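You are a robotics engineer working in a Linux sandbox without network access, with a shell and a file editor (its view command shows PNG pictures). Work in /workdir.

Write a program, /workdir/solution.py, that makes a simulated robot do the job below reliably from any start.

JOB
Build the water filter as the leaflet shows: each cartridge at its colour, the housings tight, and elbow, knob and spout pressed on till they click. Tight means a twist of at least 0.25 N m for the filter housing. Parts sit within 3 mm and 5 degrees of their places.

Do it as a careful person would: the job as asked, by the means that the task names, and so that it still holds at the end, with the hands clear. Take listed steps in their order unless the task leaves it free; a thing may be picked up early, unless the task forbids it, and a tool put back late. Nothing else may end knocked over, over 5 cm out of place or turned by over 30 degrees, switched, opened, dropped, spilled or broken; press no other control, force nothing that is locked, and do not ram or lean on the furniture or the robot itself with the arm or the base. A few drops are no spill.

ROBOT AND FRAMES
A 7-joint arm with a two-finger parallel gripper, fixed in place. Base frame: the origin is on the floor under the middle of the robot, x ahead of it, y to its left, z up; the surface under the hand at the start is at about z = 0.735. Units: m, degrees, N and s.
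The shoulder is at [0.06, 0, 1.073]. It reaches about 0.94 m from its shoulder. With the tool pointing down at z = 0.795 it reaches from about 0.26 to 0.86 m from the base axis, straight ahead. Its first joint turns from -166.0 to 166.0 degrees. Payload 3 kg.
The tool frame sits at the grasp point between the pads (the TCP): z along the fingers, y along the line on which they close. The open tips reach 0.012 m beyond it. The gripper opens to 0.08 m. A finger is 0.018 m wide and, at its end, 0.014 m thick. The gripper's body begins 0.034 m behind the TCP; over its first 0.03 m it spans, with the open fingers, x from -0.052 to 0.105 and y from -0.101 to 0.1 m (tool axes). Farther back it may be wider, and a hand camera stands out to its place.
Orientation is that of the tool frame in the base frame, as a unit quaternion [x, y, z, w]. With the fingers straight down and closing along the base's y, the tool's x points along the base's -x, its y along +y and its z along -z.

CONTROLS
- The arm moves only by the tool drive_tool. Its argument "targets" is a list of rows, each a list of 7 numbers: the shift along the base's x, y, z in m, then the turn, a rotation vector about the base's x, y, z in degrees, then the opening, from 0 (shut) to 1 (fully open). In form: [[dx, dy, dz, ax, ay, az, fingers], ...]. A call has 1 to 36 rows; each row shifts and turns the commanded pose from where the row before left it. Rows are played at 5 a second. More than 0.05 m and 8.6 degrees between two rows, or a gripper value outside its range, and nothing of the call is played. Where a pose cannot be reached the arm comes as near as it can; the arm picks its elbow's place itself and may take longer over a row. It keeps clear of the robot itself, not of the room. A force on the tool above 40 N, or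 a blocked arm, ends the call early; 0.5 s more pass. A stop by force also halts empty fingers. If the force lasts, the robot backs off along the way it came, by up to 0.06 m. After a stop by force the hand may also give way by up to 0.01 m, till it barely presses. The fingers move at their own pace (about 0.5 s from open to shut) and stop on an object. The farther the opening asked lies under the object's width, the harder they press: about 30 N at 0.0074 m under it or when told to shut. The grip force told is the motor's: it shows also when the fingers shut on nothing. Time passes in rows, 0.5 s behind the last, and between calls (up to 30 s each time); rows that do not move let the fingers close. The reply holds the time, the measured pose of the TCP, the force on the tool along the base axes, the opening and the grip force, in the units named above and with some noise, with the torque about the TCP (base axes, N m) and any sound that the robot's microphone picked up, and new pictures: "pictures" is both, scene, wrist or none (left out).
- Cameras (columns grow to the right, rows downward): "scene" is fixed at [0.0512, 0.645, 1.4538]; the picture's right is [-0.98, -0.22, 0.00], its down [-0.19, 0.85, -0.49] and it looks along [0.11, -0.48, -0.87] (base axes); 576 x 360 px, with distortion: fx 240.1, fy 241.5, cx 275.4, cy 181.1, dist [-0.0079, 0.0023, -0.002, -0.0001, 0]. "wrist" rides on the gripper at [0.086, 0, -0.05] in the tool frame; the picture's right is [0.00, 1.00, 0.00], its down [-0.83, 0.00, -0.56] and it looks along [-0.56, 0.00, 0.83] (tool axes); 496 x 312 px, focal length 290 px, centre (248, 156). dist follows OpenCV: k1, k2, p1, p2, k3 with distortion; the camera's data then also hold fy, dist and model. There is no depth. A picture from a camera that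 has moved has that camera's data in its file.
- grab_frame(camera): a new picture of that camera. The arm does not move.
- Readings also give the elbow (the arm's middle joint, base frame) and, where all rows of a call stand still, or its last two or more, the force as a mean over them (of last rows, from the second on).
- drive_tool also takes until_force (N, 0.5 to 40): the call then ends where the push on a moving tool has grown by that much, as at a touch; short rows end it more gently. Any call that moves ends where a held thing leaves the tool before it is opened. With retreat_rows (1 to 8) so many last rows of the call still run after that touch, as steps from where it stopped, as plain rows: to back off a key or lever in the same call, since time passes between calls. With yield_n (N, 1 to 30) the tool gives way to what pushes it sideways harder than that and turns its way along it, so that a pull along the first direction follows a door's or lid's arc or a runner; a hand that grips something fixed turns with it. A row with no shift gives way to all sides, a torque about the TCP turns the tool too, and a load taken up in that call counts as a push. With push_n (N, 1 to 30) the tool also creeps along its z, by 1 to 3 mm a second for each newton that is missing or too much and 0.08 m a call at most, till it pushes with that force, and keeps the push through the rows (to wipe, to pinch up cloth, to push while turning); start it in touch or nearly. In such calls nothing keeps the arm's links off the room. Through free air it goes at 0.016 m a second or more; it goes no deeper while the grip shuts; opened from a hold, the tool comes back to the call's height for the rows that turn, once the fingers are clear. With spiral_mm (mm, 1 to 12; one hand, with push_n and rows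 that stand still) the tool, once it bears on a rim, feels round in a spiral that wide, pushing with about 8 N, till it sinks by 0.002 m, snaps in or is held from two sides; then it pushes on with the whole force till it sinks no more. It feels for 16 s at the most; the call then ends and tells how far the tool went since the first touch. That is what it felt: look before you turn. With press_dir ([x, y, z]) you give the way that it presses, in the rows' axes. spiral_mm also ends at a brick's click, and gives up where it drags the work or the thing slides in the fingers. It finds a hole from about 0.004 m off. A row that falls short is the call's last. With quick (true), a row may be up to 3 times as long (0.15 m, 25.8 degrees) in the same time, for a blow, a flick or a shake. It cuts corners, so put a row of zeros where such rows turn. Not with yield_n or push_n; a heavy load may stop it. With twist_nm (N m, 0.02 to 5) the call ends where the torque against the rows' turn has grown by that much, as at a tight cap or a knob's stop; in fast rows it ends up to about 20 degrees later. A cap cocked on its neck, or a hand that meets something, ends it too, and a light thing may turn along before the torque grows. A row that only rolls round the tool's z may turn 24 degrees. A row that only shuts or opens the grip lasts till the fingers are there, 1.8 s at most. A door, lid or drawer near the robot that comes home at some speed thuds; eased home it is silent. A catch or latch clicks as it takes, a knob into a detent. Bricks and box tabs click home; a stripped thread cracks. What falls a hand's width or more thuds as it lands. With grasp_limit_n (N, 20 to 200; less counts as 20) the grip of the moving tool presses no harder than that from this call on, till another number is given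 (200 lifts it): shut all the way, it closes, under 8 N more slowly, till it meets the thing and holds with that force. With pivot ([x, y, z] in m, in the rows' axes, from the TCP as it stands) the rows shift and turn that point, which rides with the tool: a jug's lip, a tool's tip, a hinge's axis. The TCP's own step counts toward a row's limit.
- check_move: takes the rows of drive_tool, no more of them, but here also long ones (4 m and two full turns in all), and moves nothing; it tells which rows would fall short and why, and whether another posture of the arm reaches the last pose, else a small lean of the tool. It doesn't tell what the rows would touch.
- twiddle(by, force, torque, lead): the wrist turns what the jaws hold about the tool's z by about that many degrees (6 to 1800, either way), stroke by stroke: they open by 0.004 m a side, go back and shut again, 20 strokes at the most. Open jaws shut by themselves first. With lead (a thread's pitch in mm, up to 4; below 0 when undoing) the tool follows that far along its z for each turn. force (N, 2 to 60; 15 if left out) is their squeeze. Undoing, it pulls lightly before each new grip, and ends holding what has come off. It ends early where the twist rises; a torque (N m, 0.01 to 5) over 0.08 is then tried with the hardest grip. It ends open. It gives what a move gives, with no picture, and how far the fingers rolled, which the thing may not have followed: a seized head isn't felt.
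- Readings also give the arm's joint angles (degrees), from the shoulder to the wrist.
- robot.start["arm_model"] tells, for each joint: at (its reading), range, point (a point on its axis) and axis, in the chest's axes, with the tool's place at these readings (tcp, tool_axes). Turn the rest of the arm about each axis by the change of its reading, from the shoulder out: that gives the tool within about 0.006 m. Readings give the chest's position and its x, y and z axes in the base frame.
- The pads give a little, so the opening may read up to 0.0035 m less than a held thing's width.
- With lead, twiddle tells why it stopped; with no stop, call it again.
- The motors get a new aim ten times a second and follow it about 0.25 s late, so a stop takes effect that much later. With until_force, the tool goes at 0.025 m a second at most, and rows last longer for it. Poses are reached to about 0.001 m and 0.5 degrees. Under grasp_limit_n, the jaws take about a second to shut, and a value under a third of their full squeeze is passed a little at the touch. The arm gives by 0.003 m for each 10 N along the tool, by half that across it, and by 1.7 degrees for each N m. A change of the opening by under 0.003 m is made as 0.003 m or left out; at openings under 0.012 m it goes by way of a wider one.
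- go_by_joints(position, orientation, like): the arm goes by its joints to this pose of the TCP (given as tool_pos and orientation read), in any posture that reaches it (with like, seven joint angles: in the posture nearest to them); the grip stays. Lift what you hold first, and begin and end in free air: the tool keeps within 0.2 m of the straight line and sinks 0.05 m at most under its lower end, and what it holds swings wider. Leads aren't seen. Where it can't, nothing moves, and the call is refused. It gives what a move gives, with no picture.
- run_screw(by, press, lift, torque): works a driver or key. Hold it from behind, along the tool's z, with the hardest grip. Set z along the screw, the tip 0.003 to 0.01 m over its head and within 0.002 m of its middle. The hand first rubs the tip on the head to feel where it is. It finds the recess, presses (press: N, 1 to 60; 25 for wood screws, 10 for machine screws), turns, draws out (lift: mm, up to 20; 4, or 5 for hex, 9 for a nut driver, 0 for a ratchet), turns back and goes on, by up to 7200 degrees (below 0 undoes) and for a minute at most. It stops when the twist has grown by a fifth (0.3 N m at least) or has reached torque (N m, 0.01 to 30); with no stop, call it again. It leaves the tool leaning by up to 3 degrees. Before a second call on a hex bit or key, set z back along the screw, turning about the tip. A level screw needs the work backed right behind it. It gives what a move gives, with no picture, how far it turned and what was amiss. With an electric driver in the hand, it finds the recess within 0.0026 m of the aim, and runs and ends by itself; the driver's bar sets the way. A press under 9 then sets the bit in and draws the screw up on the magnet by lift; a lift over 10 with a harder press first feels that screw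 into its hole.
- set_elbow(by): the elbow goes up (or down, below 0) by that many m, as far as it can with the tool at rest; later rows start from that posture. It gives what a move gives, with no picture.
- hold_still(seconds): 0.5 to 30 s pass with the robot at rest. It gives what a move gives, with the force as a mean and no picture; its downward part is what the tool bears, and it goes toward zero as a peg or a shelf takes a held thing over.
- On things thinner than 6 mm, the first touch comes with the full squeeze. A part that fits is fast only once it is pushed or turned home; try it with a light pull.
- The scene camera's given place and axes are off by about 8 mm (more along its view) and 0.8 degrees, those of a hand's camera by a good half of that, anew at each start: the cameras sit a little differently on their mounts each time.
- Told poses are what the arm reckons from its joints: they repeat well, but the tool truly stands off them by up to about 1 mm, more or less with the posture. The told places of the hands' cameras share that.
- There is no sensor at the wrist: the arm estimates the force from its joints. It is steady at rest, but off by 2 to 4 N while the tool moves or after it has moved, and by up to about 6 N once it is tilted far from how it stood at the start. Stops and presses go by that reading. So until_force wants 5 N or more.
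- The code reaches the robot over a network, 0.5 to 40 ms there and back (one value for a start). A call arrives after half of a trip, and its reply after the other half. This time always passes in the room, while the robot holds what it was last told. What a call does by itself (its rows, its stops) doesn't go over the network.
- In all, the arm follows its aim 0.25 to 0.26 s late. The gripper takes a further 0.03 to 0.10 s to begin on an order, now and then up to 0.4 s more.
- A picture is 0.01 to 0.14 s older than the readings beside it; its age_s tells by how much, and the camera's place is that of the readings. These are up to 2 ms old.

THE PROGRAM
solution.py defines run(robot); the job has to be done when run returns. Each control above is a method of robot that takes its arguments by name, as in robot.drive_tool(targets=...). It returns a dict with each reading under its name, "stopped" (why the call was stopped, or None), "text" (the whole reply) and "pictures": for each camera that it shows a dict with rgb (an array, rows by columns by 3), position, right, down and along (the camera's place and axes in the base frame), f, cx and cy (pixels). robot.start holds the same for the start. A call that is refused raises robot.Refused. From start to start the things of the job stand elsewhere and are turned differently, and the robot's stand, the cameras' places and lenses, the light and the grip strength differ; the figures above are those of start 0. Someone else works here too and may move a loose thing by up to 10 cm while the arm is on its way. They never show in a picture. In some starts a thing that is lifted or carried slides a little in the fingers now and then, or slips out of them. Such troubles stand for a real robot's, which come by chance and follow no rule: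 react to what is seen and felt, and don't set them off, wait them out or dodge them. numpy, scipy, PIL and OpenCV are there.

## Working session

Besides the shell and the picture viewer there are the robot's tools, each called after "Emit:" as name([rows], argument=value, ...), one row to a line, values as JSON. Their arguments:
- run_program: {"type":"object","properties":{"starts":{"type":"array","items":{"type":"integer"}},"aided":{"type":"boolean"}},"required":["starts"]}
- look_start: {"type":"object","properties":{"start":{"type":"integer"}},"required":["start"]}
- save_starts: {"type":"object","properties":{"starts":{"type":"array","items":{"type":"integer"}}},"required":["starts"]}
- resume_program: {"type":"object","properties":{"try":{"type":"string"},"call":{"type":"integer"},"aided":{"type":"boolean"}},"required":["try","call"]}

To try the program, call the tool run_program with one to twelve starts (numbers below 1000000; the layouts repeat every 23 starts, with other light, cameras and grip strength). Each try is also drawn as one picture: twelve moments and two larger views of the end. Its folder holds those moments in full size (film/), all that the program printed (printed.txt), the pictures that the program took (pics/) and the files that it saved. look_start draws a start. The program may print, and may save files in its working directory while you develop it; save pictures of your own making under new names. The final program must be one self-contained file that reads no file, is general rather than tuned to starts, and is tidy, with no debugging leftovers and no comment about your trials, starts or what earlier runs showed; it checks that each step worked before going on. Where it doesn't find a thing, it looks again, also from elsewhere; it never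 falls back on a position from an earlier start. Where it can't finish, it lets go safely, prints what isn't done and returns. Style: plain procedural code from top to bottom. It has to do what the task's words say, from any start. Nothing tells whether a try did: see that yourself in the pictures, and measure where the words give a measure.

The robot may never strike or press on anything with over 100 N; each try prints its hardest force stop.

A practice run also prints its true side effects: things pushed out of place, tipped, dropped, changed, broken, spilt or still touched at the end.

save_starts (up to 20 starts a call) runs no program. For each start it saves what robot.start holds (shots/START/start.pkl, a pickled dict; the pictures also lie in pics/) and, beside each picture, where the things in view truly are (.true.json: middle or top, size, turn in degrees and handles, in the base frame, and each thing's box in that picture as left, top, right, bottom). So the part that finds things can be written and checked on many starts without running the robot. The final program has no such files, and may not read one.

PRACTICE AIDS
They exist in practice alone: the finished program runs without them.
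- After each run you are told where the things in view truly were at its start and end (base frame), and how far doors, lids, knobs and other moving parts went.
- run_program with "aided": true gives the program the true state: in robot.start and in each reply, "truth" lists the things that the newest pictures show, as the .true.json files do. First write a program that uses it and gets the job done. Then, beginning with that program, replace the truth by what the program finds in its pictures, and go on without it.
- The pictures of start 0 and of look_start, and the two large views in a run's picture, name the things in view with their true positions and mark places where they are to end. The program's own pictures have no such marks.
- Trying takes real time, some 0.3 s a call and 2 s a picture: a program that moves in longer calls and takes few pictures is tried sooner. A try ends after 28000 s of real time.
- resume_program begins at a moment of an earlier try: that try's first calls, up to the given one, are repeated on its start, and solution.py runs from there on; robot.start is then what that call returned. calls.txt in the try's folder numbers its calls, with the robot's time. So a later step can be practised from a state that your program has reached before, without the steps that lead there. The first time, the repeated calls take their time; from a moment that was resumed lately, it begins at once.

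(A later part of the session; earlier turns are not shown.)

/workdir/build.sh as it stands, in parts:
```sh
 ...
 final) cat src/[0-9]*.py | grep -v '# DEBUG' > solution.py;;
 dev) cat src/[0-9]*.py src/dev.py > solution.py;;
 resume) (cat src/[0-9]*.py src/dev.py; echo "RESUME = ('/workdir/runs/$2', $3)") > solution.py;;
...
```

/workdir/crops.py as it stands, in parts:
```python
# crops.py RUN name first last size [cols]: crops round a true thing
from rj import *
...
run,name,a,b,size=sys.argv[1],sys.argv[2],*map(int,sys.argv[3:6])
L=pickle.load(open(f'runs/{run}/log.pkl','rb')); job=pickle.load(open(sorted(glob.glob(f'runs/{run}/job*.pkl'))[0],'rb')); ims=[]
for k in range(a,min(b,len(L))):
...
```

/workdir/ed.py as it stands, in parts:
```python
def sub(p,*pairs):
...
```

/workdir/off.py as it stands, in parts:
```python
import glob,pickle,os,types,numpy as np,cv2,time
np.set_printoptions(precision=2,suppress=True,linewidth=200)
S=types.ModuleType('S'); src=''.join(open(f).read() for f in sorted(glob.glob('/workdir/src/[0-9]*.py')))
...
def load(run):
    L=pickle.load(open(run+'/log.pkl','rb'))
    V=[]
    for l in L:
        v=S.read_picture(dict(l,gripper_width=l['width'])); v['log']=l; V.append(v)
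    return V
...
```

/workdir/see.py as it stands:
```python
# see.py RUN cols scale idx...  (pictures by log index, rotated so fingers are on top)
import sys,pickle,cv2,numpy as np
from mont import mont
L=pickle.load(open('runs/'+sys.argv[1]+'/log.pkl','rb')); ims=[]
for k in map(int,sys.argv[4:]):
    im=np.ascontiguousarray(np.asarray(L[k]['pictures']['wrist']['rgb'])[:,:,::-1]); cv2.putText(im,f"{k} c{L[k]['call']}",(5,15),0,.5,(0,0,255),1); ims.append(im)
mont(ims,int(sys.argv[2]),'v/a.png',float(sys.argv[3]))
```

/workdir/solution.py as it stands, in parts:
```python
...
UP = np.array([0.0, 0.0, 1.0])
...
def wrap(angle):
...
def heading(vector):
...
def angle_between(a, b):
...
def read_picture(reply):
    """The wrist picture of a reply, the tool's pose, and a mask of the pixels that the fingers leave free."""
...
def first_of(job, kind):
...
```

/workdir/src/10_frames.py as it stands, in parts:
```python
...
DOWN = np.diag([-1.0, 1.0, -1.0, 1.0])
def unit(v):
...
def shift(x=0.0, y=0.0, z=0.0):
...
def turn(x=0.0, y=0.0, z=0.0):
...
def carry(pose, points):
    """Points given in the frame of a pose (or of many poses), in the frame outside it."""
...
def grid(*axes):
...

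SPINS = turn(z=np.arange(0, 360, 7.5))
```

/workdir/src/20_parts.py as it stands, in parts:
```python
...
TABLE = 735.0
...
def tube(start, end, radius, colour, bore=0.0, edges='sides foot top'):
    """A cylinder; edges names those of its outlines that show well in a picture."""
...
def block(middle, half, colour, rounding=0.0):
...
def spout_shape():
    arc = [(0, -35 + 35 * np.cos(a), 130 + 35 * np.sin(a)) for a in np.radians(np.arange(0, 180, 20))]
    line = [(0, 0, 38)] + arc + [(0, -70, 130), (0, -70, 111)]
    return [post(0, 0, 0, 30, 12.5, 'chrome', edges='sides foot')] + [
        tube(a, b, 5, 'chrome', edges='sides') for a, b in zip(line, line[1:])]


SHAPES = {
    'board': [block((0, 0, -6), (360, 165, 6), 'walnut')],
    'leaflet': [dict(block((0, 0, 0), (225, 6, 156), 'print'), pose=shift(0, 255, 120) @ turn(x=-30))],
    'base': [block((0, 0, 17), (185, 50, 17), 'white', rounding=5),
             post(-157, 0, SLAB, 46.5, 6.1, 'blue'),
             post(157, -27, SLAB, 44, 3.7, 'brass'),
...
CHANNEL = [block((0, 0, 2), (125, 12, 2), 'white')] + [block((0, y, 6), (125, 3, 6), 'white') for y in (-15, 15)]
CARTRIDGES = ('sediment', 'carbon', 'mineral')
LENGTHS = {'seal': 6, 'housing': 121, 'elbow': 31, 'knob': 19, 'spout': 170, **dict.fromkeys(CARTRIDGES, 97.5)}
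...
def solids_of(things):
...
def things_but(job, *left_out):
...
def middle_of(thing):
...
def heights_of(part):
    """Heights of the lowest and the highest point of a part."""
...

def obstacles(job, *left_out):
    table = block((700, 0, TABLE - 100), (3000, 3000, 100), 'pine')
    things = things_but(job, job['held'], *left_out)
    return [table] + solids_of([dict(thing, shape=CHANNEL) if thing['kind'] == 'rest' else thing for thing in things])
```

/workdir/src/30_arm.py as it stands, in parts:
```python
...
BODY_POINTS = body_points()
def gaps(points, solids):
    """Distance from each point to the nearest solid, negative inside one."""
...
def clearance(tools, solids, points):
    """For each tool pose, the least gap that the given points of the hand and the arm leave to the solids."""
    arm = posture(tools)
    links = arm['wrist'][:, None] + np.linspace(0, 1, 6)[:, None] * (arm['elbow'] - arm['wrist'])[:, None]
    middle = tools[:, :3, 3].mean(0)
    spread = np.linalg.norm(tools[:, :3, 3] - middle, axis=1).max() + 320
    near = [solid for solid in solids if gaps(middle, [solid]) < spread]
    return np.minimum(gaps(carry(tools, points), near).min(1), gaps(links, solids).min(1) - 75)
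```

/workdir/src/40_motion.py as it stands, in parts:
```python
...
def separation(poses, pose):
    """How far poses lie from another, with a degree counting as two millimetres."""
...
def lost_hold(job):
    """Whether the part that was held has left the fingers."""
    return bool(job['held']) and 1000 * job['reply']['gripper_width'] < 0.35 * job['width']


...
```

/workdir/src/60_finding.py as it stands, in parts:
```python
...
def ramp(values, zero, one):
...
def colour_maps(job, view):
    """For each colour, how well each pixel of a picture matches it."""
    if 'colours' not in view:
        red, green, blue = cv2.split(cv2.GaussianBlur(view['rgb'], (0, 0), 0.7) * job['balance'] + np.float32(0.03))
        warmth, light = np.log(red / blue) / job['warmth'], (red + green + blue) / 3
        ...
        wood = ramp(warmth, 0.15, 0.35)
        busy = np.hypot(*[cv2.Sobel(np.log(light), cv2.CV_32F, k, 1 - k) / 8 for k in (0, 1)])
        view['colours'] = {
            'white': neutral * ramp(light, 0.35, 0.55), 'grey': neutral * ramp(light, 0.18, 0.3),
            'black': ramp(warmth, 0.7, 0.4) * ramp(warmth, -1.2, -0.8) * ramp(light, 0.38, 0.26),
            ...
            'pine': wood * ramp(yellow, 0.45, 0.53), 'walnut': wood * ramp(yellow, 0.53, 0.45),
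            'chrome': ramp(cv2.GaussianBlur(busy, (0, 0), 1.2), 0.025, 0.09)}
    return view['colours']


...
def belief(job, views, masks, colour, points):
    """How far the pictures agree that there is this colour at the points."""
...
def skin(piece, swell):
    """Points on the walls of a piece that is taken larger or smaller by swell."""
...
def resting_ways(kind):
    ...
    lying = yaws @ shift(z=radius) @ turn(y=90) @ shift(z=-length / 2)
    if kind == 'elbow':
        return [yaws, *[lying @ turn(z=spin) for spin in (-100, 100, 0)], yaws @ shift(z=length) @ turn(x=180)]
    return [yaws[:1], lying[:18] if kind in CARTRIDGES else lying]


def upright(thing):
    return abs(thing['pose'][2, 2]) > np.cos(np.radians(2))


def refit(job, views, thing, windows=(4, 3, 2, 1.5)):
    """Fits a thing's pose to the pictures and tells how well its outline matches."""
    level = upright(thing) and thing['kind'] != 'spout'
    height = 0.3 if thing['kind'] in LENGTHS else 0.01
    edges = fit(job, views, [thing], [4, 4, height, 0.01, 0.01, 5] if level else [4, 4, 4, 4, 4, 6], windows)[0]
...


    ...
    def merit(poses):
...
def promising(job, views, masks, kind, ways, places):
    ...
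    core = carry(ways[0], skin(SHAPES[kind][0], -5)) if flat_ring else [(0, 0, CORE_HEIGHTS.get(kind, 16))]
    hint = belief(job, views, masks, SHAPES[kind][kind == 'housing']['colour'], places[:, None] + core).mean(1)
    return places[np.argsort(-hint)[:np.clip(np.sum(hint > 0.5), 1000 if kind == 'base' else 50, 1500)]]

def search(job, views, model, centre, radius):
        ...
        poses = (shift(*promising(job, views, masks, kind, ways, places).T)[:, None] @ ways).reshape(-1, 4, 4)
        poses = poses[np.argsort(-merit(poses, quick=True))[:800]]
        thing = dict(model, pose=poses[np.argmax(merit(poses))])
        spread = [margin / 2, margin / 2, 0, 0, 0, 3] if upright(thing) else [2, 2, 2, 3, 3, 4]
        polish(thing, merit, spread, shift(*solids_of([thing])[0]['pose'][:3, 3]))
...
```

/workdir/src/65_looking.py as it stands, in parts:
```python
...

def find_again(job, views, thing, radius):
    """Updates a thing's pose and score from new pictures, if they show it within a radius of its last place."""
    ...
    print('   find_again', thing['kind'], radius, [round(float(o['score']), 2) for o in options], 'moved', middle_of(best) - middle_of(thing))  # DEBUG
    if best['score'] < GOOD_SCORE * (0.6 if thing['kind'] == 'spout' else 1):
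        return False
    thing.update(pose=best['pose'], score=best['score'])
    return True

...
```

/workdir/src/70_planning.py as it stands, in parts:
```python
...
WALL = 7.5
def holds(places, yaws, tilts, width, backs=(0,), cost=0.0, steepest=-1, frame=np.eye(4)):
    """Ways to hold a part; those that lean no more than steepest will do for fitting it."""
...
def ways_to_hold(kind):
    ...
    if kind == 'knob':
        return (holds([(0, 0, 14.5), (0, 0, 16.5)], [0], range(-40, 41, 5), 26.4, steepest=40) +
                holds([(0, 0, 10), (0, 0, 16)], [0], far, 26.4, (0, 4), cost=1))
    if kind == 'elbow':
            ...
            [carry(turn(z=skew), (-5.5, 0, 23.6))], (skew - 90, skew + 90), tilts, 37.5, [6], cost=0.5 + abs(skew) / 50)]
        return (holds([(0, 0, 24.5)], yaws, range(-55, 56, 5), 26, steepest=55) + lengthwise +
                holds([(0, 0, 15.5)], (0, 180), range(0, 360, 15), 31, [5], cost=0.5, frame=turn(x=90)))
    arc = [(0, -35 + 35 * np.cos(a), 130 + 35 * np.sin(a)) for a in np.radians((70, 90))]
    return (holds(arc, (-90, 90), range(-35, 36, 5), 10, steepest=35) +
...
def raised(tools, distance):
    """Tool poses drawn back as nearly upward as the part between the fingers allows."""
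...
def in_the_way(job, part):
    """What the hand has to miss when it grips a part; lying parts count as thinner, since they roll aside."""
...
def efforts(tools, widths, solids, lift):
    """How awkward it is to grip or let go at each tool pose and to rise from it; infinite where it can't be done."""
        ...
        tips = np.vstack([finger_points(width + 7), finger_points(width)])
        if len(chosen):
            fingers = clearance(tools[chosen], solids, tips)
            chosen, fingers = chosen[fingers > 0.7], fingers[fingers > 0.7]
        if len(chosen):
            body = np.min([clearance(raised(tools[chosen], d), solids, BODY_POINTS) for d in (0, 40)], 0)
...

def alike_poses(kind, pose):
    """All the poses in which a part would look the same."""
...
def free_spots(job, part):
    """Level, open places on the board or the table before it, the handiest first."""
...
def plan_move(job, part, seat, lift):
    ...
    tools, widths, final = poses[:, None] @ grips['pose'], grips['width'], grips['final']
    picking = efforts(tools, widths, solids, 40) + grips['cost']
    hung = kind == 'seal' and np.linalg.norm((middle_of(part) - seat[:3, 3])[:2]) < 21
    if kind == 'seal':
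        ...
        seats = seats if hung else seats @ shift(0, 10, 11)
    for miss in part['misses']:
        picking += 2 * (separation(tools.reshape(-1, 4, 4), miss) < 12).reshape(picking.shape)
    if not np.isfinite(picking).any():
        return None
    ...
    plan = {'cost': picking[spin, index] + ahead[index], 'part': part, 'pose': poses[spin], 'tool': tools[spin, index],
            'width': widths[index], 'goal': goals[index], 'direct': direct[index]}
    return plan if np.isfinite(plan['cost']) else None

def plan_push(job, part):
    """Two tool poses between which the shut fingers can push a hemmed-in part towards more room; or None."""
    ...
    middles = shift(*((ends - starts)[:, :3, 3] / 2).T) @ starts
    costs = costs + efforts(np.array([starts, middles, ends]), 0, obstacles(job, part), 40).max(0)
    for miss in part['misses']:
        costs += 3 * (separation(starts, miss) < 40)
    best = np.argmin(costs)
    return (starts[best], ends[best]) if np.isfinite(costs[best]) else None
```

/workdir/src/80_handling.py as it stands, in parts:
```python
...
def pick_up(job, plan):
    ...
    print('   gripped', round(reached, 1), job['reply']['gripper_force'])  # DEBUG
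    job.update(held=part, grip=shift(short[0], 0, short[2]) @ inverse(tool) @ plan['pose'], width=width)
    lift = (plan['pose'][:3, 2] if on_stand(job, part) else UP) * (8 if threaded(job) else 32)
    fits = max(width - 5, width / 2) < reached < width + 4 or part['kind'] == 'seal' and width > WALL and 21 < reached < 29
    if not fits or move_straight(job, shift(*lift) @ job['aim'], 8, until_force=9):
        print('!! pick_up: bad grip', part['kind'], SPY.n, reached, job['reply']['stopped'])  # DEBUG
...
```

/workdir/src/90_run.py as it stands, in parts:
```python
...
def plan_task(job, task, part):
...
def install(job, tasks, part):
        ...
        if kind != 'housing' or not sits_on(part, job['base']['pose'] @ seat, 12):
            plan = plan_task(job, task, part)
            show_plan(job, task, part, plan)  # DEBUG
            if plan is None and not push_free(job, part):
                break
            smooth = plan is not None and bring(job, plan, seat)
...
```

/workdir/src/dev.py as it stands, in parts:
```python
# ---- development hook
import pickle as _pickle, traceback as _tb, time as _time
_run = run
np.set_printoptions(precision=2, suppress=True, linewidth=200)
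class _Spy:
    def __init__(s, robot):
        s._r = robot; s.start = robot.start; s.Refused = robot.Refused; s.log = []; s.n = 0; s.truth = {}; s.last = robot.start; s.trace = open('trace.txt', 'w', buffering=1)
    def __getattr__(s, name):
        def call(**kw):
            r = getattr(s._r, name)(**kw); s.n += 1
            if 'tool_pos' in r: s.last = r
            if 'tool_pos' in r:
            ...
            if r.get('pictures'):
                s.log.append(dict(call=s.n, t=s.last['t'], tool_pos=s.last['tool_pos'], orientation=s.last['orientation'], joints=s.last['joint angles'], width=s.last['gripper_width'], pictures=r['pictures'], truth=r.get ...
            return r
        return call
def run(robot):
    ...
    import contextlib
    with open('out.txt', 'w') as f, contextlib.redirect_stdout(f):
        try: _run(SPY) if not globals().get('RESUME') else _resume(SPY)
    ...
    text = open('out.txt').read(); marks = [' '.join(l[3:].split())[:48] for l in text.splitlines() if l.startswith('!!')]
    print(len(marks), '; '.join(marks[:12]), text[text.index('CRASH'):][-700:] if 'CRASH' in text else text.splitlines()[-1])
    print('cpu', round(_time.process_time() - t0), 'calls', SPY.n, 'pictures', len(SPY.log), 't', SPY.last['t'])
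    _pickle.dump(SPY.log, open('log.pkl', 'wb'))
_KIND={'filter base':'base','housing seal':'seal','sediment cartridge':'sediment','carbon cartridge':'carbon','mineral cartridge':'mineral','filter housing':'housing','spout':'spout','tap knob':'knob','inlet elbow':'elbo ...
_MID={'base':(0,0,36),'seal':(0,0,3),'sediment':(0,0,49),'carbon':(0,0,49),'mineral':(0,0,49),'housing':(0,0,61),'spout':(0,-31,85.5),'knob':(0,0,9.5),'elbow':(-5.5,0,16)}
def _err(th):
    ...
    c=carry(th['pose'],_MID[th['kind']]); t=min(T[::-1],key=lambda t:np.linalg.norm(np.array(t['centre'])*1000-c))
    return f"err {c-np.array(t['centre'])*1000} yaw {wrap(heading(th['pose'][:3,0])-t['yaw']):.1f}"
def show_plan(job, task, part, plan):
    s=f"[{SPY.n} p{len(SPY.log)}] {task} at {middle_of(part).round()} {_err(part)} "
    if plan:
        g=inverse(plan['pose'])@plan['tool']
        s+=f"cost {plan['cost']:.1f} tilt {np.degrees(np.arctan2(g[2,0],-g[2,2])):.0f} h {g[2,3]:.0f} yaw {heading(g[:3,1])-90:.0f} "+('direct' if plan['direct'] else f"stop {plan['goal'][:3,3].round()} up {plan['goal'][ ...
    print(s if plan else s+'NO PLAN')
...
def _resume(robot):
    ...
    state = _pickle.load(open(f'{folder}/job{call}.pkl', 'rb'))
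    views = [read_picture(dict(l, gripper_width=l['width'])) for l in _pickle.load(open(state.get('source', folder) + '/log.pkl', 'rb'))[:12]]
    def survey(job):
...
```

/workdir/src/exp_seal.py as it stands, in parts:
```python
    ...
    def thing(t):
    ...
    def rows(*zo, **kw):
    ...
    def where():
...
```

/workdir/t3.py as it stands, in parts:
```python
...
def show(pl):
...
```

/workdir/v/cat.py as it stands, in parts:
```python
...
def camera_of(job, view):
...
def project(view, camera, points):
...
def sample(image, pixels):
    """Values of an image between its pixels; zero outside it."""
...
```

View /workdir/v/a.png

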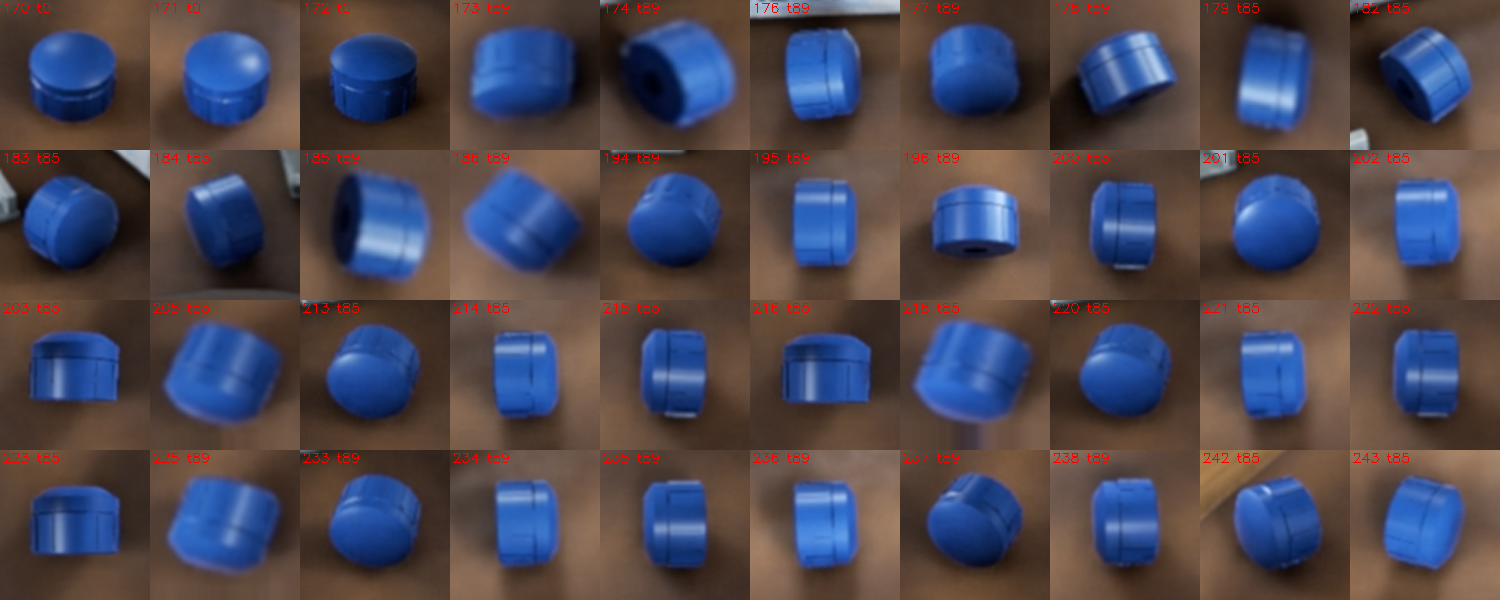

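```bash
cd /workdir && cat > e1.py <<'E'
from ed import *
sub('src/10_frames.py',('''SPINS = turn(''','''def in_batches(function, rows, size):
    """A function's results for many rows, worked out a few at a time to spare memory."""
    return np.concatenate([function(rows[first:first + size]) for first in range(0, len(rows), size)])


SPINS = turn('''))
sub('src/20_parts.py',
('''        tube(a, b, 5, 'chrome', edges='sides') for a, b in zip(line, line[1:])]''',
 '''        dict(tube(a, b, 5, 'chrome', edges='sides'), padding=10) for a, b in zip(line, line[1:])]'''),
('''def obstacles(job, *left_out):
    table = block((700, 0, TABLE - 100), (3000, 3000, 100), 'pine')
    things = things_but(job, job['held'], *left_out)
    return [table] + solids_of([dict(thing, shape=CHANNEL) if thing['kind'] == 'rest' else thing for thing in things])
''','''def obstacles(job, *left_out):
    """The solids to keep clear of; thin pipes are padded, lest they slip between the points that stand for the hand."""
    things = things_but(job, job['held'], *left_out)
    solids = solids_of([dict(thing, shape=CHANNEL) if thing['kind'] == 'rest' else thing for thing in things])
    return [TABLE_TOP] + [dict(solid, half=np.add(solid['half'], solid.get('padding', 0))) for solid in solids]
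'''),
('''CARTRIDGES = (''','''TABLE_TOP = block((700, 0, TABLE - 100), (3000, 3000, 100), 'pine')
CARTRIDGES = ('''))
sub('src/30_arm.py',('''    return np.minimum(gaps(carry(tools, points), near).min(1), gaps(links, solids).min(1) - 75)''',
'''    hand = in_batches(lambda some: gaps(carry(some, points), near).min(1), tools, 200)
    return np.minimum(hand, gaps(links, solids).min(1) - 75)'''))
sub('src/60_finding.py',
("        view['colours'] = {\n","        maps = {\n"),
("0.025, 0.09)}\n","0.025, 0.09)}\n        view['colours'] = {colour: match.astype(np.float16) for colour, match in maps.items()}\n"),
("poses = poses[np.argsort(-merit(poses, quick=True))[:800]]","poses = poses[np.argsort(-in_batches(partial(merit, quick=True), poses, 20000))[:800]]"),
('''    hint = belief(job, views, masks, SHAPES[kind][kind == 'housing']['colour'], places[:, None] + core).mean(1)
''','''    colour = SHAPES[kind][kind == 'housing']['colour']
    hint = in_batches(lambda some: belief(job, views, masks, colour, some[:, None] + core).mean(1), places, 20000)
'''),
('''def upright(thing):
    return abs(thing['pose'][2, 2]) > np.cos(np.radians(2))
''','''def upright(thing):
    return abs(thing['pose'][2, 2]) > np.cos(np.radians(2))


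def rests_level(thing):
    """Whether a thing is taken to rest flat on the ground, so that only its place and heading have to be found."""
    return thing['kind'] == 'knob' or upright(thing) and thing['kind'] != 'spout'
'''),
("    level = upright(thing) and thing['kind'] != 'spout'\n","    level = rests_level(thing)\n"),
("0, 0, 0, 3] if upright(thing) else","0, 0, 0, 3] if rests_level(thing) else"),
('''    if kind == 'elbow':
        return [yaws, *[lying @ turn(z=spin) for spin in (-100, 100, 0)], yaws @ shift(z=length) @ turn(x=180)]
    return [yaws[:1], lying[:18] if kind in CARTRIDGES else lying]
''','''    reversed_ = yaws @ shift(z=length) @ turn(x=180)
    if kind == 'elbow':
        return [yaws, *[lying @ turn(z=spin) for spin in (-100, 100, 0)], reversed_]
    return [yaws[:1], lying[:18]] if kind in CARTRIDGES else [yaws[:1], lying, reversed_[:1]]
'''))
sub('src/65_looking.py',
('''def find_again(job, views, thing, radius):''','''def hole_shown(job, views, face):
    """How plainly pictures show a dark hole in the middle of the face under a pose; below zero if they show none."""
    rings, total = carry(face, np.multiply.outer((1.5, 8), SPINS[::4, :3, 0])), 0.0
    for view in views:
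        camera = camera_of(job, view)
        inner, outer = sample(view['rgb'], project(view, camera, rings)).mean((1, 2)) + 0.02
        facing = unit(face[:3, 3] - camera[:3, 3]) @ face[:3, 2]
        total += ramp(facing, 0.15, 0.5) * np.clip(np.log(outer / inner) - 0.15, -0.15, 0.3)
    return total


def right_way_round(job, views, knob):
    """A knob's pose, or the reverse one, whichever has the hole at its foot; its outline is the same in both."""
    reverse = knob['pose'] @ shift(z=17) @ turn(x=180)
    foot, top = [hole_shown(job, views, face) for face in (knob['pose'], reverse)]
    print('   hole', round(float(foot), 2), round(float(top), 2), knob['pose'][:3, 2])  # DEBUG
    return reverse if top > foot else knob['pose']


def find_again(job, views, thing, radius):'''),
("(0.6 if thing['kind'] == 'spout' else 1)","(0.6 if thing['kind'] in ('spout', 'base') else 1)"),
("    thing.update(pose=best['pose'], score=best['score'])\n","    thing.update(pose=right_way_round(job, views, best) if thing['kind'] == 'knob' else best['pose'], score=best['score'])\n"))
sub('src/70_planning.py',
("range(-40, 41, 5), 26.4, steepest=40) +","range(-40, 41, 5), 26.4, steepest=30) +"),
("holds([(0, 0, 10), (0, 0, 16)], [0], far, 26.4, (0, 4), cost=1))","holds([(0, 0, 4), (0, 0, 10), (0, 0, 16)], [0], far, 26.4, (0, 4), cost=1))"),
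("""26, steepest=55) + lengthwise +
""","""26, steepest=55) + lengthwise +
                holds([(0, 0, 5)], range(0, 360, 20), (-140, -130, 130, 140), 26, [4], cost=1) +
"""),
('''        if len(chosen):
            body = np.min([clearance(raised(tools[chosen], d), solids, BODY_POINTS) for d in (0, 40)], 0)
            costs[chosen] = np.where(body > 3.5, 1.5 * ramp(body, 14, 3) + ramp(fingers, 5, 0), np.inf)
''','''        if len(chosen):
            body = np.min([clearance(raised(tools[chosen], d), solids, BODY_POINTS) for d in (0, 35, 75)], 0)
            costs[chosen] = np.where(body > 3.5, 1.5 * ramp(body, 14, 3) + ramp(fingers, 5, 0), np.inf)
'''),
('''def plan_push(job, part):''','''def plan_fetch(job, part):
    """A plan to take a hemmed-in part to a free place, in whatever way the fingers fit round it; or None."""
    middle, low, spots = middle_of(part), heights_of(part)[0], free_spots(job, part)
    yaws, tilts, backs = grid(np.arange(0, 360, 10), np.arange(-45, 46, 15), (0, 6, 10))
    spans = (np.vstack([skin(piece, 0) for piece in solids_of([part])]) - middle) @ turn(z=yaws)[:, :3, 1].T
    tools = shift(*middle) @ turn(z=yaws) @ shift(y=(spans.min(0) + spans.max(0)) / 2) @ turn(y=tilts) @ DOWN @ shift(z=-backs)
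    widths, solids = 2 * np.ceil(np.ptp(spans, axis=0) / 2), in_the_way(job, part)
    costs = efforts(tools, widths, solids, 40) + widths / 10 + backs / 10 + repeats(part, tools)
    fitting = np.flatnonzero(np.isfinite(costs) & (widths < 68) & (gaps(carry(tools, BODY_POINTS), solids_of([part])).min(1) > 4))
    if not len(fitting) or not spots:
        return None
    moves = np.vstack([shift(*spot) @ SPINS[::4] @ shift(*-middle[:2], -low) for spot in spots[:2]])
    costs = costs[fitting] + efforts(moves[:, None] @ tools[fitting], widths[fitting], solids, 40)
    move, index = np.unravel_index(np.argmin(costs), costs.shape)
    plan = {'cost': costs[move, index], 'part': part, 'pose': part['pose'], 'tool': tools[fitting[index]],
            'width': widths[fitting[index]], 'goal': moves[move] @ part['pose'], 'direct': False, 'rough': True}
    return plan if np.isfinite(plan['cost']) else None


def plan_push(job, part):'''),
('''    for miss in part['misses']:
        picking += 2 * (separation(tools.reshape(-1, 4, 4), miss) < 12).reshape(picking.shape)
''',''),
("    picking = efforts(tools, widths, solids, 40) + grips['cost']\n","    picking = efforts(tools, widths, solids, 40) + grips['cost'] + repeats(part, tools)\n"),
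("'direct': direct[index]}","'direct': direct[index], 'rough': False}"),
('''    costs = costs + efforts(np.array([starts, middles, ends]), 0, obstacles(job, part), 40).max(0)
    for miss in part['misses']:
        costs += 3 * (separation(starts, miss) < 40)
''','''    costs = costs + efforts(np.array([starts, middles, ends]), 0, obstacles(job, part), 40).max(0) + repeats(part, starts, 40)
'''),
('''def alike_poses(kind, pose):''','''def repeats(part, tools, within=12):
    """A cost for each tool pose that has been tried on a part in vain."""
    flat = tools.reshape(-1, 4, 4)
    return sum(2.5 * (separation(flat, miss) < within).reshape(tools.shape[:-2]) for miss in part['misses'])


def alike_poses(kind, pose):'''))
sub('src/40_motion.py',("< 0.35 * job['width']","< 0.35 * job['gripped']"))
sub('src/80_handling.py',
("@ plan['pose'], width=width)","@ plan['pose'], width=width, gripped=max(reached, WALL))"),
("    fits = max(width - 5, width / 2) < reached < width + 4 or part['kind'] == 'seal' and width > WALL and 21 < reached < 29\n",
 "    supple = plan['rough'] or part['kind'] == 'seal' and width > WALL and reached < 29\n    fits = (width / 5 if supple else max(width - 5, width / 2)) < reached < width + 4\n"))
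sub('src/90_run.py',
('''            plan = plan_task(job, task, part)
            show_plan''','''            plan = plan_task(job, task, part)
            if plan is None or len(part['misses']) % 3 == 2:
                plan = plan_fetch(job, part) or plan
            show_plan'''))
E
python3 e1.py && grep -n "KEYED\b" src/*.py | head -20; cat ed.py
```

```text
src/70_planning.py:4:KEYED = ('elbow', 'spout')
src/70_planning.py:56:            grips.append(dict(grip, final=grip['final'] and (shown or kind in (*KEYED, 'seal')),
src/70_planning.py:107:    if kind in KEYED:
src/85_fitting.py:220:    askew = [angle_between(pose[:3, axis], place[:3, axis]) for axis in ((0, 2) if part['kind'] in KEYED else (2,))]
def sub(p,*pairs):
    s=open(p).read()
    for a,b in pairs:
        assert a in s,(p,a)
        s=s.replace(a,b)
    open(p,'w').write(s)
def cut(p,start,end,new):
    s=open(p).read(); a=s.index(start); b=s.index(end,a) if end else len(s); open(p,'w').write(s[:a]+new+s[b:])
```

```bash
cd /workdir && cat > e1.py <<'E'
from ed import *
sub('src/60_finding.py',('''    reversed_ = yaws @ shift(z=length) @ turn(x=180)
    if kind == 'elbow':
        return [yaws, *[lying @ turn(z=spin) for spin in (-100, 100, 0)], reversed_]
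    return [yaws[:1], lying[:18]] if kind in CARTRIDGES else [yaws[:1], lying, reversed_[:1]]
''','''    if kind == 'elbow':
        return [yaws, *[lying @ turn(z=spin) for spin in (-100, 100, 0)], yaws @ shift(z=length) @ turn(x=180)]
    return [yaws[:1], lying[:18] if kind in CARTRIDGES else lying]
'''))
sub('src/dev.py',
("            r = getattr(s._r, name)(**kw); s.n += 1\n",
"""            if s.sabotage and name == 'drive_tool' and len(kw['targets']) > 3:
                s.sabotage = False; rows = [list(r) for r in kw['targets']]; k = int(_RNG.integers(2, len(rows)))
                rows = rows[:k + 1]; rows[-1][6] = min(s.last['gripper_width'] / 0.08 + 0.15, 1)
                r = s._r.drive_tool(targets=rows); heard = r.get('heard')
                r = dict(s._r.drive_tool(targets=[[0] * 7])); s.n += 1
                r['stopped'] = f'FORCED in row {k}: the held thing left the tool; the commanded pose is now the measured one'; r['heard'] = heard
            else:
                r = getattr(s._r, name)(**kw)
            s.n += 1
"""),
("s.n = 0; s.truth = {};","s.n = 0; s.sabotage = False; s.stream = open('log.pkl', 'wb'); s.truth = {};"),
("truth=r.get('truth', [])))\n","truth=r.get('truth', [])))\n                _pickle.dump(s.log[-1], s.stream); s.stream.flush(); s.log[-1]['pictures'] = None\n"),
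("    _pickle.dump(SPY.log, open('log.pkl', 'wb'))\n",""),
("open('out.txt', 'w') as f","open('out.txt', 'w', buffering=1) as f"),
("'t', SPY.last['t'])","'t', SPY.last['t'], 'MB', __import__('resource').getrusage(0).ru_maxrss // 1000, 'forced', _FORCED)"),
("    print(len(marks), '; '.join(marks[:12]),","    print(len(marks), '' if DROPS else '; '.join(marks[:12]),"),
("for l in _pickle.load(open(state.get('source', folder) + '/log.pkl', 'rb'))[:12]]","for l in _readlog(state.get('source', folder) + '/log.pkl')[:12]]"),
("        s+=f\"cost {plan['cost']:.1f} tilt","        s+='ROUGH '*plan['rough']+f\"w{plan['width']:.0f} cost {plan['cost']:.1f} tilt"),
("{middle_of(part).round()} {_err(part)}","{middle_of(part).round()} up{part['pose'][2,2]:.2f} {_err(part)}"),
("yaw {wrap(heading(th['pose'][:3,0])-t['yaw']):.1f}\"","yaw {wrap(heading(th['pose'][:3,0])-t['yaw']):.1f} tilt {angle_between(th['pose'][:3,2],UP):.0f}/{t['tilt']}\""))
open('src/dev.py','a').write('''
def _readlog(path):
    out = []
    with open(path, 'rb') as f:
        while True:
            try: x = _pickle.load(f)
            except Exception: return out
            out += x if isinstance(x, list) else [x]
DROPS, _FORCED, _RNG, _travel, _build = {}, {}, np.random.default_rng(), travel, build
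def travel(job, goal):
    if job['held']:
        kind = job['held']['kind']; kind = 'cartridge' if kind in CARTRIDGES else kind
        chance, most = DROPS.get(kind, (0, 0))
        if _FORCED.get(kind, 0) < most and _RNG.random() < chance and separation(job['aim'], goal) > 70:
            SPY.sabotage = True; _FORCED[kind] = _FORCED.get(kind, 0) + 1
    done = _travel(job, goal); SPY.sabotage = False
    return done
def build(job):
    _build(job)
    while DROPS and 'base' in job and any(job['steps']):
        k = next(k for k, t in enumerate(job['steps']) if t); print('!! GIVEN UP', job['steps'][k], SPY.n); job.setdefault('given_up', []).extend(job['steps'][k]); job['steps'][k] = []
        global survey
        survey = lambda job: True
        _build(job)
    job['steps'].append(job.get('given_up', []))
''')
open('rl.py','w').write('''import pickle
def readlog(path):
    out = []
    with open(path, 'rb') as f:
        while True:
            try: x = pickle.load(f)
            except Exception: return out
            out += x if isinstance(x, list) else [x]
''')
sub('off.py',("L=pickle.load(open(run+'/log.pkl','rb'))","L=readlog(run+'/log.pkl')"),("import glob,","from rl import readlog\nimport glob,"))
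sub('see.py',("L=pickle.load(open('runs/'+sys.argv[1]+'/log.pkl','rb'))","from rl import readlog\nL=readlog('runs/'+sys.argv[1]+'/log.pkl')"))
sub('crops.py',("L=pickle.load(open(f'runs/{run}/log.pkl','rb'))","L=readlog(f'runs/{run}/log.pkl')"))
sub('build.sh',(" resume)",""" drops) (cat src/[0-9]*.py src/dev.py; echo "DROPS = $2") > solution.py;;\n resume)"""),("""$3)") >""","""$3); DROPS = ${4:-dict()}") >"""))
E
python3 e1.py && cat > t9.py <<'E'
from t3 import *
import re,sys
# hole test on upright and lying knobs; plans for the late parts in all layouts
for run in sorted(glob.glob('runs/03[23]_*')):
    if not os.path.exists(run+'/log.pkl'): continue
    L=readlog(run+'/log.pkl'); text=open(run+'/out.txt').read()
    for m in re.finditer(r"\[(\d+) p(\d+)\] \('(knob|elbow|spout)'",text):
        c,p,kind=int(m[1]),int(m[2]),m[3]; job=pickle.load(open(f'{run}/job{c}.pkl','rb'))
        for t in job['things']:
            t.setdefault('doubts',[]); t['shape']=S.SHAPES[t['kind']]+t['shape'][len(S.SHAPES[t['kind']]):]
        rd=lambda ls:[S.read_picture(dict(l,gripper_width=l['width'])) for l in ls]
        job['survey']=rd(L[:12]); part=S.first_of(job,kind); o=f"{run[5:]} {c} {kind} up{part['pose'][2,2]:.2f} "
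        if kind=='knob':
            V=rd(L[p-3:p]); o+=str(np.array([S.hole_shown(job,V,f) for f in (part['pose'],part['pose']@S.shift(z=17)@S.turn(x=180))]))+' '
        if kind=='knob' or '033' in run:
            t0=time.time(); task=[s[0] for s in S.STEPS if s[0][0]==kind][0]; pl=S.plan_task(job,task,part); o+=show(pl)+f' {time.time()-t0:.0f}s'
            if pl is None: t0=time.time(); pl=S.plan_fetch(job,part); o+=' FETCH '+show(pl)+f" {pl and pl['width']} {time.time()-t0:.0f}s"
            print(o,flush=True)
E
python3 t9.py
```

```text
032_start11 818 knob up1.00 [ 0.   -0.33] NO PLAN 4s FETCH cost 3.8 tilt 15 g [ 2.35  1.09 19.16] stop [568. 115. 734.] up 1.00 26.0 4s
032_start12 618 knob up1.00 [ 0.   -0.31] NO PLAN 5s FETCH cost 5.0 tilt 15 g [ 1.11  2.34 19.16] stop [574.  79. 734.] up 1.00 26.0 1s
032_start13 626 knob up1.00 [ 0.   -0.36] NO PLAN 5s FETCH cost 3.8 tilt 15 g [ 2.28  1.22 19.16] stop [568. 116. 734.] up 1.00 26.0 4s
032_start15 625 knob up1.00 [ 0.   -0.21] NO PLAN 6s FETCH cost 3.8 tilt 15 g [ 2.31  1.16 19.16] stop [554. 171. 734.] up 1.00 26.0 4s
032_start18 607 knob up1.00 [ 0.   -0.28] cost 3.2 tilt 25 g [-0.  -0.  16.5] direct 2s
032_start2 564 knob up1.00 [ 0.   -0.32] NO PLAN 5s FETCH cost 3.8 tilt 15 g [ 2.29  1.21 19.16] stop [553. 172. 734.] up 1.00 26.0 3s
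032_start20 874 knob up1.00 [ 0.   -0.23] NO PLAN 5s FETCH cost 4.0 tilt 15 g [ 2.3   1.19 19.16] stop [584.  51. 734.] up 1.00 26.0 2s
032_start22 668 knob up1.00 [ 0.   -0.29] cost 4.2 tilt -30 g [-0.   0.  16.5] direct 2s
032_start8 617 knob up1.00 [ 0.   -0.38] NO PLAN 5s FETCH cost 3.8 tilt 15 g [ 2.4  -0.97 19.16] stop [ 383. -520.  734.] up 1.00 26.0 3s
033_start1 551 elbow up0.01 cost 14.9 tilt -84 g [-4.73  6.59 24.23] stop [536. 170. 748.] up 0.00 15s
033_start1 573 elbow up0.01 cost 9.4 tilt 60 g [-4.19  6.3  26.6 ] stop [550. 165. 735.] up 1.00 7s
033_start1 596 elbow up1.00 cost 1.7 tilt 50 g [-0.   0.  24.5] direct 1s
033_start1 622 knob up1.00 [ 0.   -0.33] NO PLAN 6s FETCH cost 4.8 tilt 15 g [ 2.46 -0.79 19.16] stop [550. 165. 734.] up 1.00 26.0 2s
033_start1 648 spout up1.00 cost 0.3 tilt -10 g [  0. -35. 165.] direct 0s
033_start1 664 spout up0.99 cost 0.4 tilt -10 g [  0. -35. 165.] direct 0s
033_start10 585 elbow up0.00 cost 14.5 tilt 155 g [ 0.   5.  15.5] stop [573.  21. 748.] up 0.00 8s
033_start10 607 elbow up-0.01 cost 9.4 tilt -48 g [-4.36  5.58 27.61] stop [575.  37. 739.] up 0.96 7s
033_start10 629 elbow up1.00 cost 1.5 tilt 50 g [ 0.  -0.  24.5] direct 1s
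033_start10 655 knob up1.00 [ 0.   -0.12] NO PLAN 5s FETCH cost 3.9 tilt 15 g [ 0.98  2.39 19.16] stop [575.  37. 734.] up 1.00 26.0 3s
033_start10 677 knob up0.02 [ 0.   -0.08] NO PLAN 0s FETCH cost 4.9 tilt 12 g [-5.76 -1.76  8.49] stop [569.  29. 748.] up 0.02 18.0 1s
033_start10 696 knob up0.06 [ 0.17 -0.08] NO PLAN 0s FETCH cost 5.2 tilt 14 g [-6.05 -0.09  8.69] stop [576.  46. 748.] up 0.06 18.0 1s
033_start10 727 knob up-0.09 [-0.13  0.  ] NO PLAN 4s FETCH cost 4.1 tilt 144 g [-5.7  -1.23  7.68] stop [153. 510. 750.] up -0.09 20.0 3s
033_start10 745 knob up0.21 [ 0.   -0.13] NO PLAN 4s FETCH cost 3.2 tilt 24 g [-5.92  1.5   9.56] stop [135. 512. 748.] up 0.21 22.0 4s
033_start10 784 knob up0.19 [ 0.   -0.14] NO PLAN 4s FETCH cost 3.2 tilt 28 g [-5.92  1.51  9.45] stop [135. 512. 748.] up 0.19 22.0 4s
033_start10 811 knob up0.20 [ 0.   -0.14] NO PLAN 4s FETCH cost 3.4 tilt 28 g [-5.73  2.1   9.49] stop [135. 512. 748.] up 0.20 22.0 3s
033_start10 850 knob up0.08 [ 0.   -0.15] NO PLAN 4s FETCH cost 3.8 tilt 21 g [-5.92  1.36  8.82] stop [135. 512. 748.] up 0.08 18.0 3s
033_start10 862 knob up-0.03 [-0.15  0.  ] NO PLAN 4s FETCH cost 2.6 tilt -127 g [-5.77 -1.56  8.23] stop [575.  27. 749.] up -0.03 18.0 5s
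033_start10 893 knob up-0.11 [-0.15  0.27] NO PLAN 4s FETCH cost 2.8 tilt -175 g [-5.74 -1.01  7.68] stop [153. 509. 750.] up -0.11 20.0 5s
033_start10 911 knob up0.10 [ 0.26 -0.11] NO PLAN 4s FETCH cost 3.0 tilt 6 g [-5.74  2.02  8.96] stop [574.  46. 748.] up 0.10 20.0 6s
033_start10 933 knob up1.00 [ 0.   -0.29] NO PLAN 4s FETCH cost 3.9 tilt 15 g [ 2.5  -0.79 19.15] stop [144. 510. 734.] up 1.00 26.0 5s
033_start10 960 spout up0.99 cost 0.4 tilt -10 g [ -0. -35. 165.] direct 1s
033_start10 976 spout up0.99 cost 0.5 tilt -10 g [ -0. -35. 165.] direct 1s
033_start14 527 elbow up1.00 cost 3.8 tilt 15 g [ 0.  -0.  24.5] stop [582.  26. 735.] up 1.00 5s
033_start14 549 elbow up1.00 cost 1.5 tilt 50 g [-0.   0.  24.5] direct 1s
033_start14 576 knob up1.00 [ 0.   -0.25] NO PLAN 5s FETCH cost 3.9 tilt 15 g [ 2.34  1.1  19.16] stop [582.  26. 734.] up 1.00 26.0 3s
033_start14 602 spout up0.99 cost 0.8 tilt -20 g [  0. -35. 165.] direct 0s
033_start16 529 elbow up0.03 cost 14.8 tilt 150 g [-0.   5.  15.5] stop [565.  99. 748.] up 0.00 10s
033_start16 551 elbow up0.00 cost 10.0 tilt -48 g [-4.36  5.58 27.61] stop [568. 114. 739.] up 0.96 9s
033_start16 573 elbow up1.00 cost 1.6 tilt 50 g [-0.   0.  24.5] direct 1s
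033_start16 599 knob up1.00 [ 0.   -0.26] NO PLAN 5s FETCH cost 3.8 tilt 15 g [ 2.46  0.81 19.16] stop [568. 114. 734.] up 1.00 26.0 4s
033_start16 626 spout up0.99 cost 0.7 tilt -15 g [  0. -35. 165.] direct 0s
033_start17 540 elbow up1.00 cost 4.4 tilt 15 g [ 0.   0.  24.5] stop [547. 178. 735.] up 1.00 6s
033_start17 562 elbow up1.00 cost 2.2 tilt 50 g [ 0.  -0.  24.5] direct 1s
033_start17 589 knob up1.00 [ 0.  -0.2] NO PLAN 6s FETCH cost 5.1 tilt 15 g [ 2.39 -1.   19.16] stop [547. 178. 734.] up 1.00 26.0 2s
033_start17 616 spout up0.99 cost 0.2 tilt -10 g [ -0. -35. 165.] direct 0s
033_start19 588 elbow up1.00 cost 3.8 tilt 15 g [-0.  -0.  24.5] stop [575. 108. 735.] up 1.00 4s
033_start19 610 elbow up1.00 cost 1.6 tilt 50 g [ 0.   0.  24.5] direct 1s
033_start19 644 elbow up0.02 cost 10.0 tilt -54 g [-4.27 -5.97 27.13] stop [547. 136. 739.] up 0.96 10s
033_start19 666 elbow up1.00 cost 1.7 tilt 50 g [ 0.   0.  24.5] direct 1s
033_start19 688 elbow up1.00 cost 5.4 tilt 30 g [-5.5 -3.  28.8] stop [575. 108. 735.] up 1.00 4s
033_start19 710 elbow up1.00 cost 1.6 tilt 50 g [ 0.   0.  24.5] direct 1s
033_start19 737 knob up1.00 [ 0.   -0.34] NO PLAN 5s FETCH cost 3.9 tilt 15 g [ 2.45  0.83 19.16] stop [575. 108. 734.] up 1.00 26.0 3s
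033_start19 767 spout up0.99 cost 1.5 tilt -25 g [  0. -35. 165.] direct 0s
033_start21 579 elbow up1.00 cost 3.8 tilt 15 g [ 0.  -0.  24.5] stop [560.  50. 735.] up 1.00 4s
033_start21 601 elbow up1.00 cost 1.6 tilt 50 g [ 0.   0.  24.5] direct 1s
033_start21 627 knob up1.00 [ 0.   -0.33] NO PLAN 5s FETCH cost 3.9 tilt 15 g [ 2.43  0.89 19.16] stop [581.  72. 734.] up 1.00 26.0 3s
033_start21 654 spout up0.99 cost 0.4 tilt -10 g [  0. -35. 165.] direct 0s
033_start3 562 elbow up1.00 cost 3.7 tilt 15 g [ 0.   0.  24.5] stop [ 395. -390.  735.] up 1.00 5s
033_start3 584 elbow up1.00 cost 1.5 tilt 50 g [ 0.  -0.  24.5] direct 1s
033_start3 610 knob up1.00 [ 0.  -0.3] NO PLAN 5s FETCH cost 4.1 tilt 15 g [ 2.59 -0.01 19.16] stop [ 395. -390.  734.] up 1.00 28.0 1s
033_start3 637 spout up0.99 cost 0.6 tilt -10 g [ -0. -35. 165.] direct 0s
033_start4 578 elbow up1.00 cost 3.7 tilt 15 g [ 0.  -0.  24.5] stop [596.  15. 735.] up 1.00 4s
033_start4 600 elbow up1.00 cost 1.6 tilt 50 g [-0.   0.  24.5] direct 1s
033_start4 626 knob up1.00 [ 0.   -0.34] NO PLAN 6s FETCH cost 3.8 tilt 15 g [ 2.37  1.04 19.16] stop [589.  65. 734.] up 1.00 26.0 4s
033_start4 652 spout up0.99 cost 0.4 tilt -10 g [ -0. -35. 165.] direct 0s
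033_start5 569 elbow up0.01 cost 14.0 tilt 149 g [-0.   5.  15.5] stop [579.  56. 748.] up 0.00 14s
033_start5 591 elbow up-0.01 cost 9.5 tilt -48 g [-4.36  5.58 27.61] stop [581.  72. 739.] up 0.96 13s
033_start5 613 elbow up1.00 cost 1.6 tilt 50 g [-0.   0.  24.5] direct 1s
033_start5 649 elbow up-1.00 NO PLAN 0s FETCH cost 5.7 tilt 165 g [-1.54 -0.19  9.7 ] stop [581.  72. 766.] up -1.00 26.0 1s
033_start5 668 elbow up-1.00 NO PLAN 0s FETCH cost 5.7 tilt 150 g [-2.93 -0.64 10.3 ] stop [581.  72. 766.] up -1.00 26.0 1s
033_start5 674 elbow up-1.00 NO PLAN 0s FETCH cost 5.7 tilt 150 g [-2.93 -0.65 10.3 ] stop [581.  72. 766.] up -1.00 26.0 0s
033_start5 680 elbow up-1.00 NO PLAN 0s FETCH cost 5.7 tilt 150 g [-2.93 -0.63 10.3 ] stop [581.  72. 766.] up -1.00 26.0 1s
033_start5 686 elbow up-1.00 NO PLAN 0s FETCH cost 5.7 tilt 150 g [-2.93 -0.65 10.3 ] stop [581.  72. 766.] up -1.00 26.0 1s
033_start9 574 elbow up1.00 cost 3.7 tilt 15 g [ 0.  -0.  24.5] stop [614. -15. 735.] up 1.00 4s
033_start9 596 elbow up1.00 cost 1.6 tilt 50 g [ 0.  -0.  24.5] direct 1s
033_start9 622 knob up1.00 [ 0.   -0.36] NO PLAN 4s FETCH cost 4.1 tilt 15 g [ 1.63  2.01 19.16] stop [614. -15. 734.] up 1.00 28.0 2s
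033_start9 649 spout up0.99 cost 0.3 tilt -10 g [  0. -35. 165.] direct 0s
```

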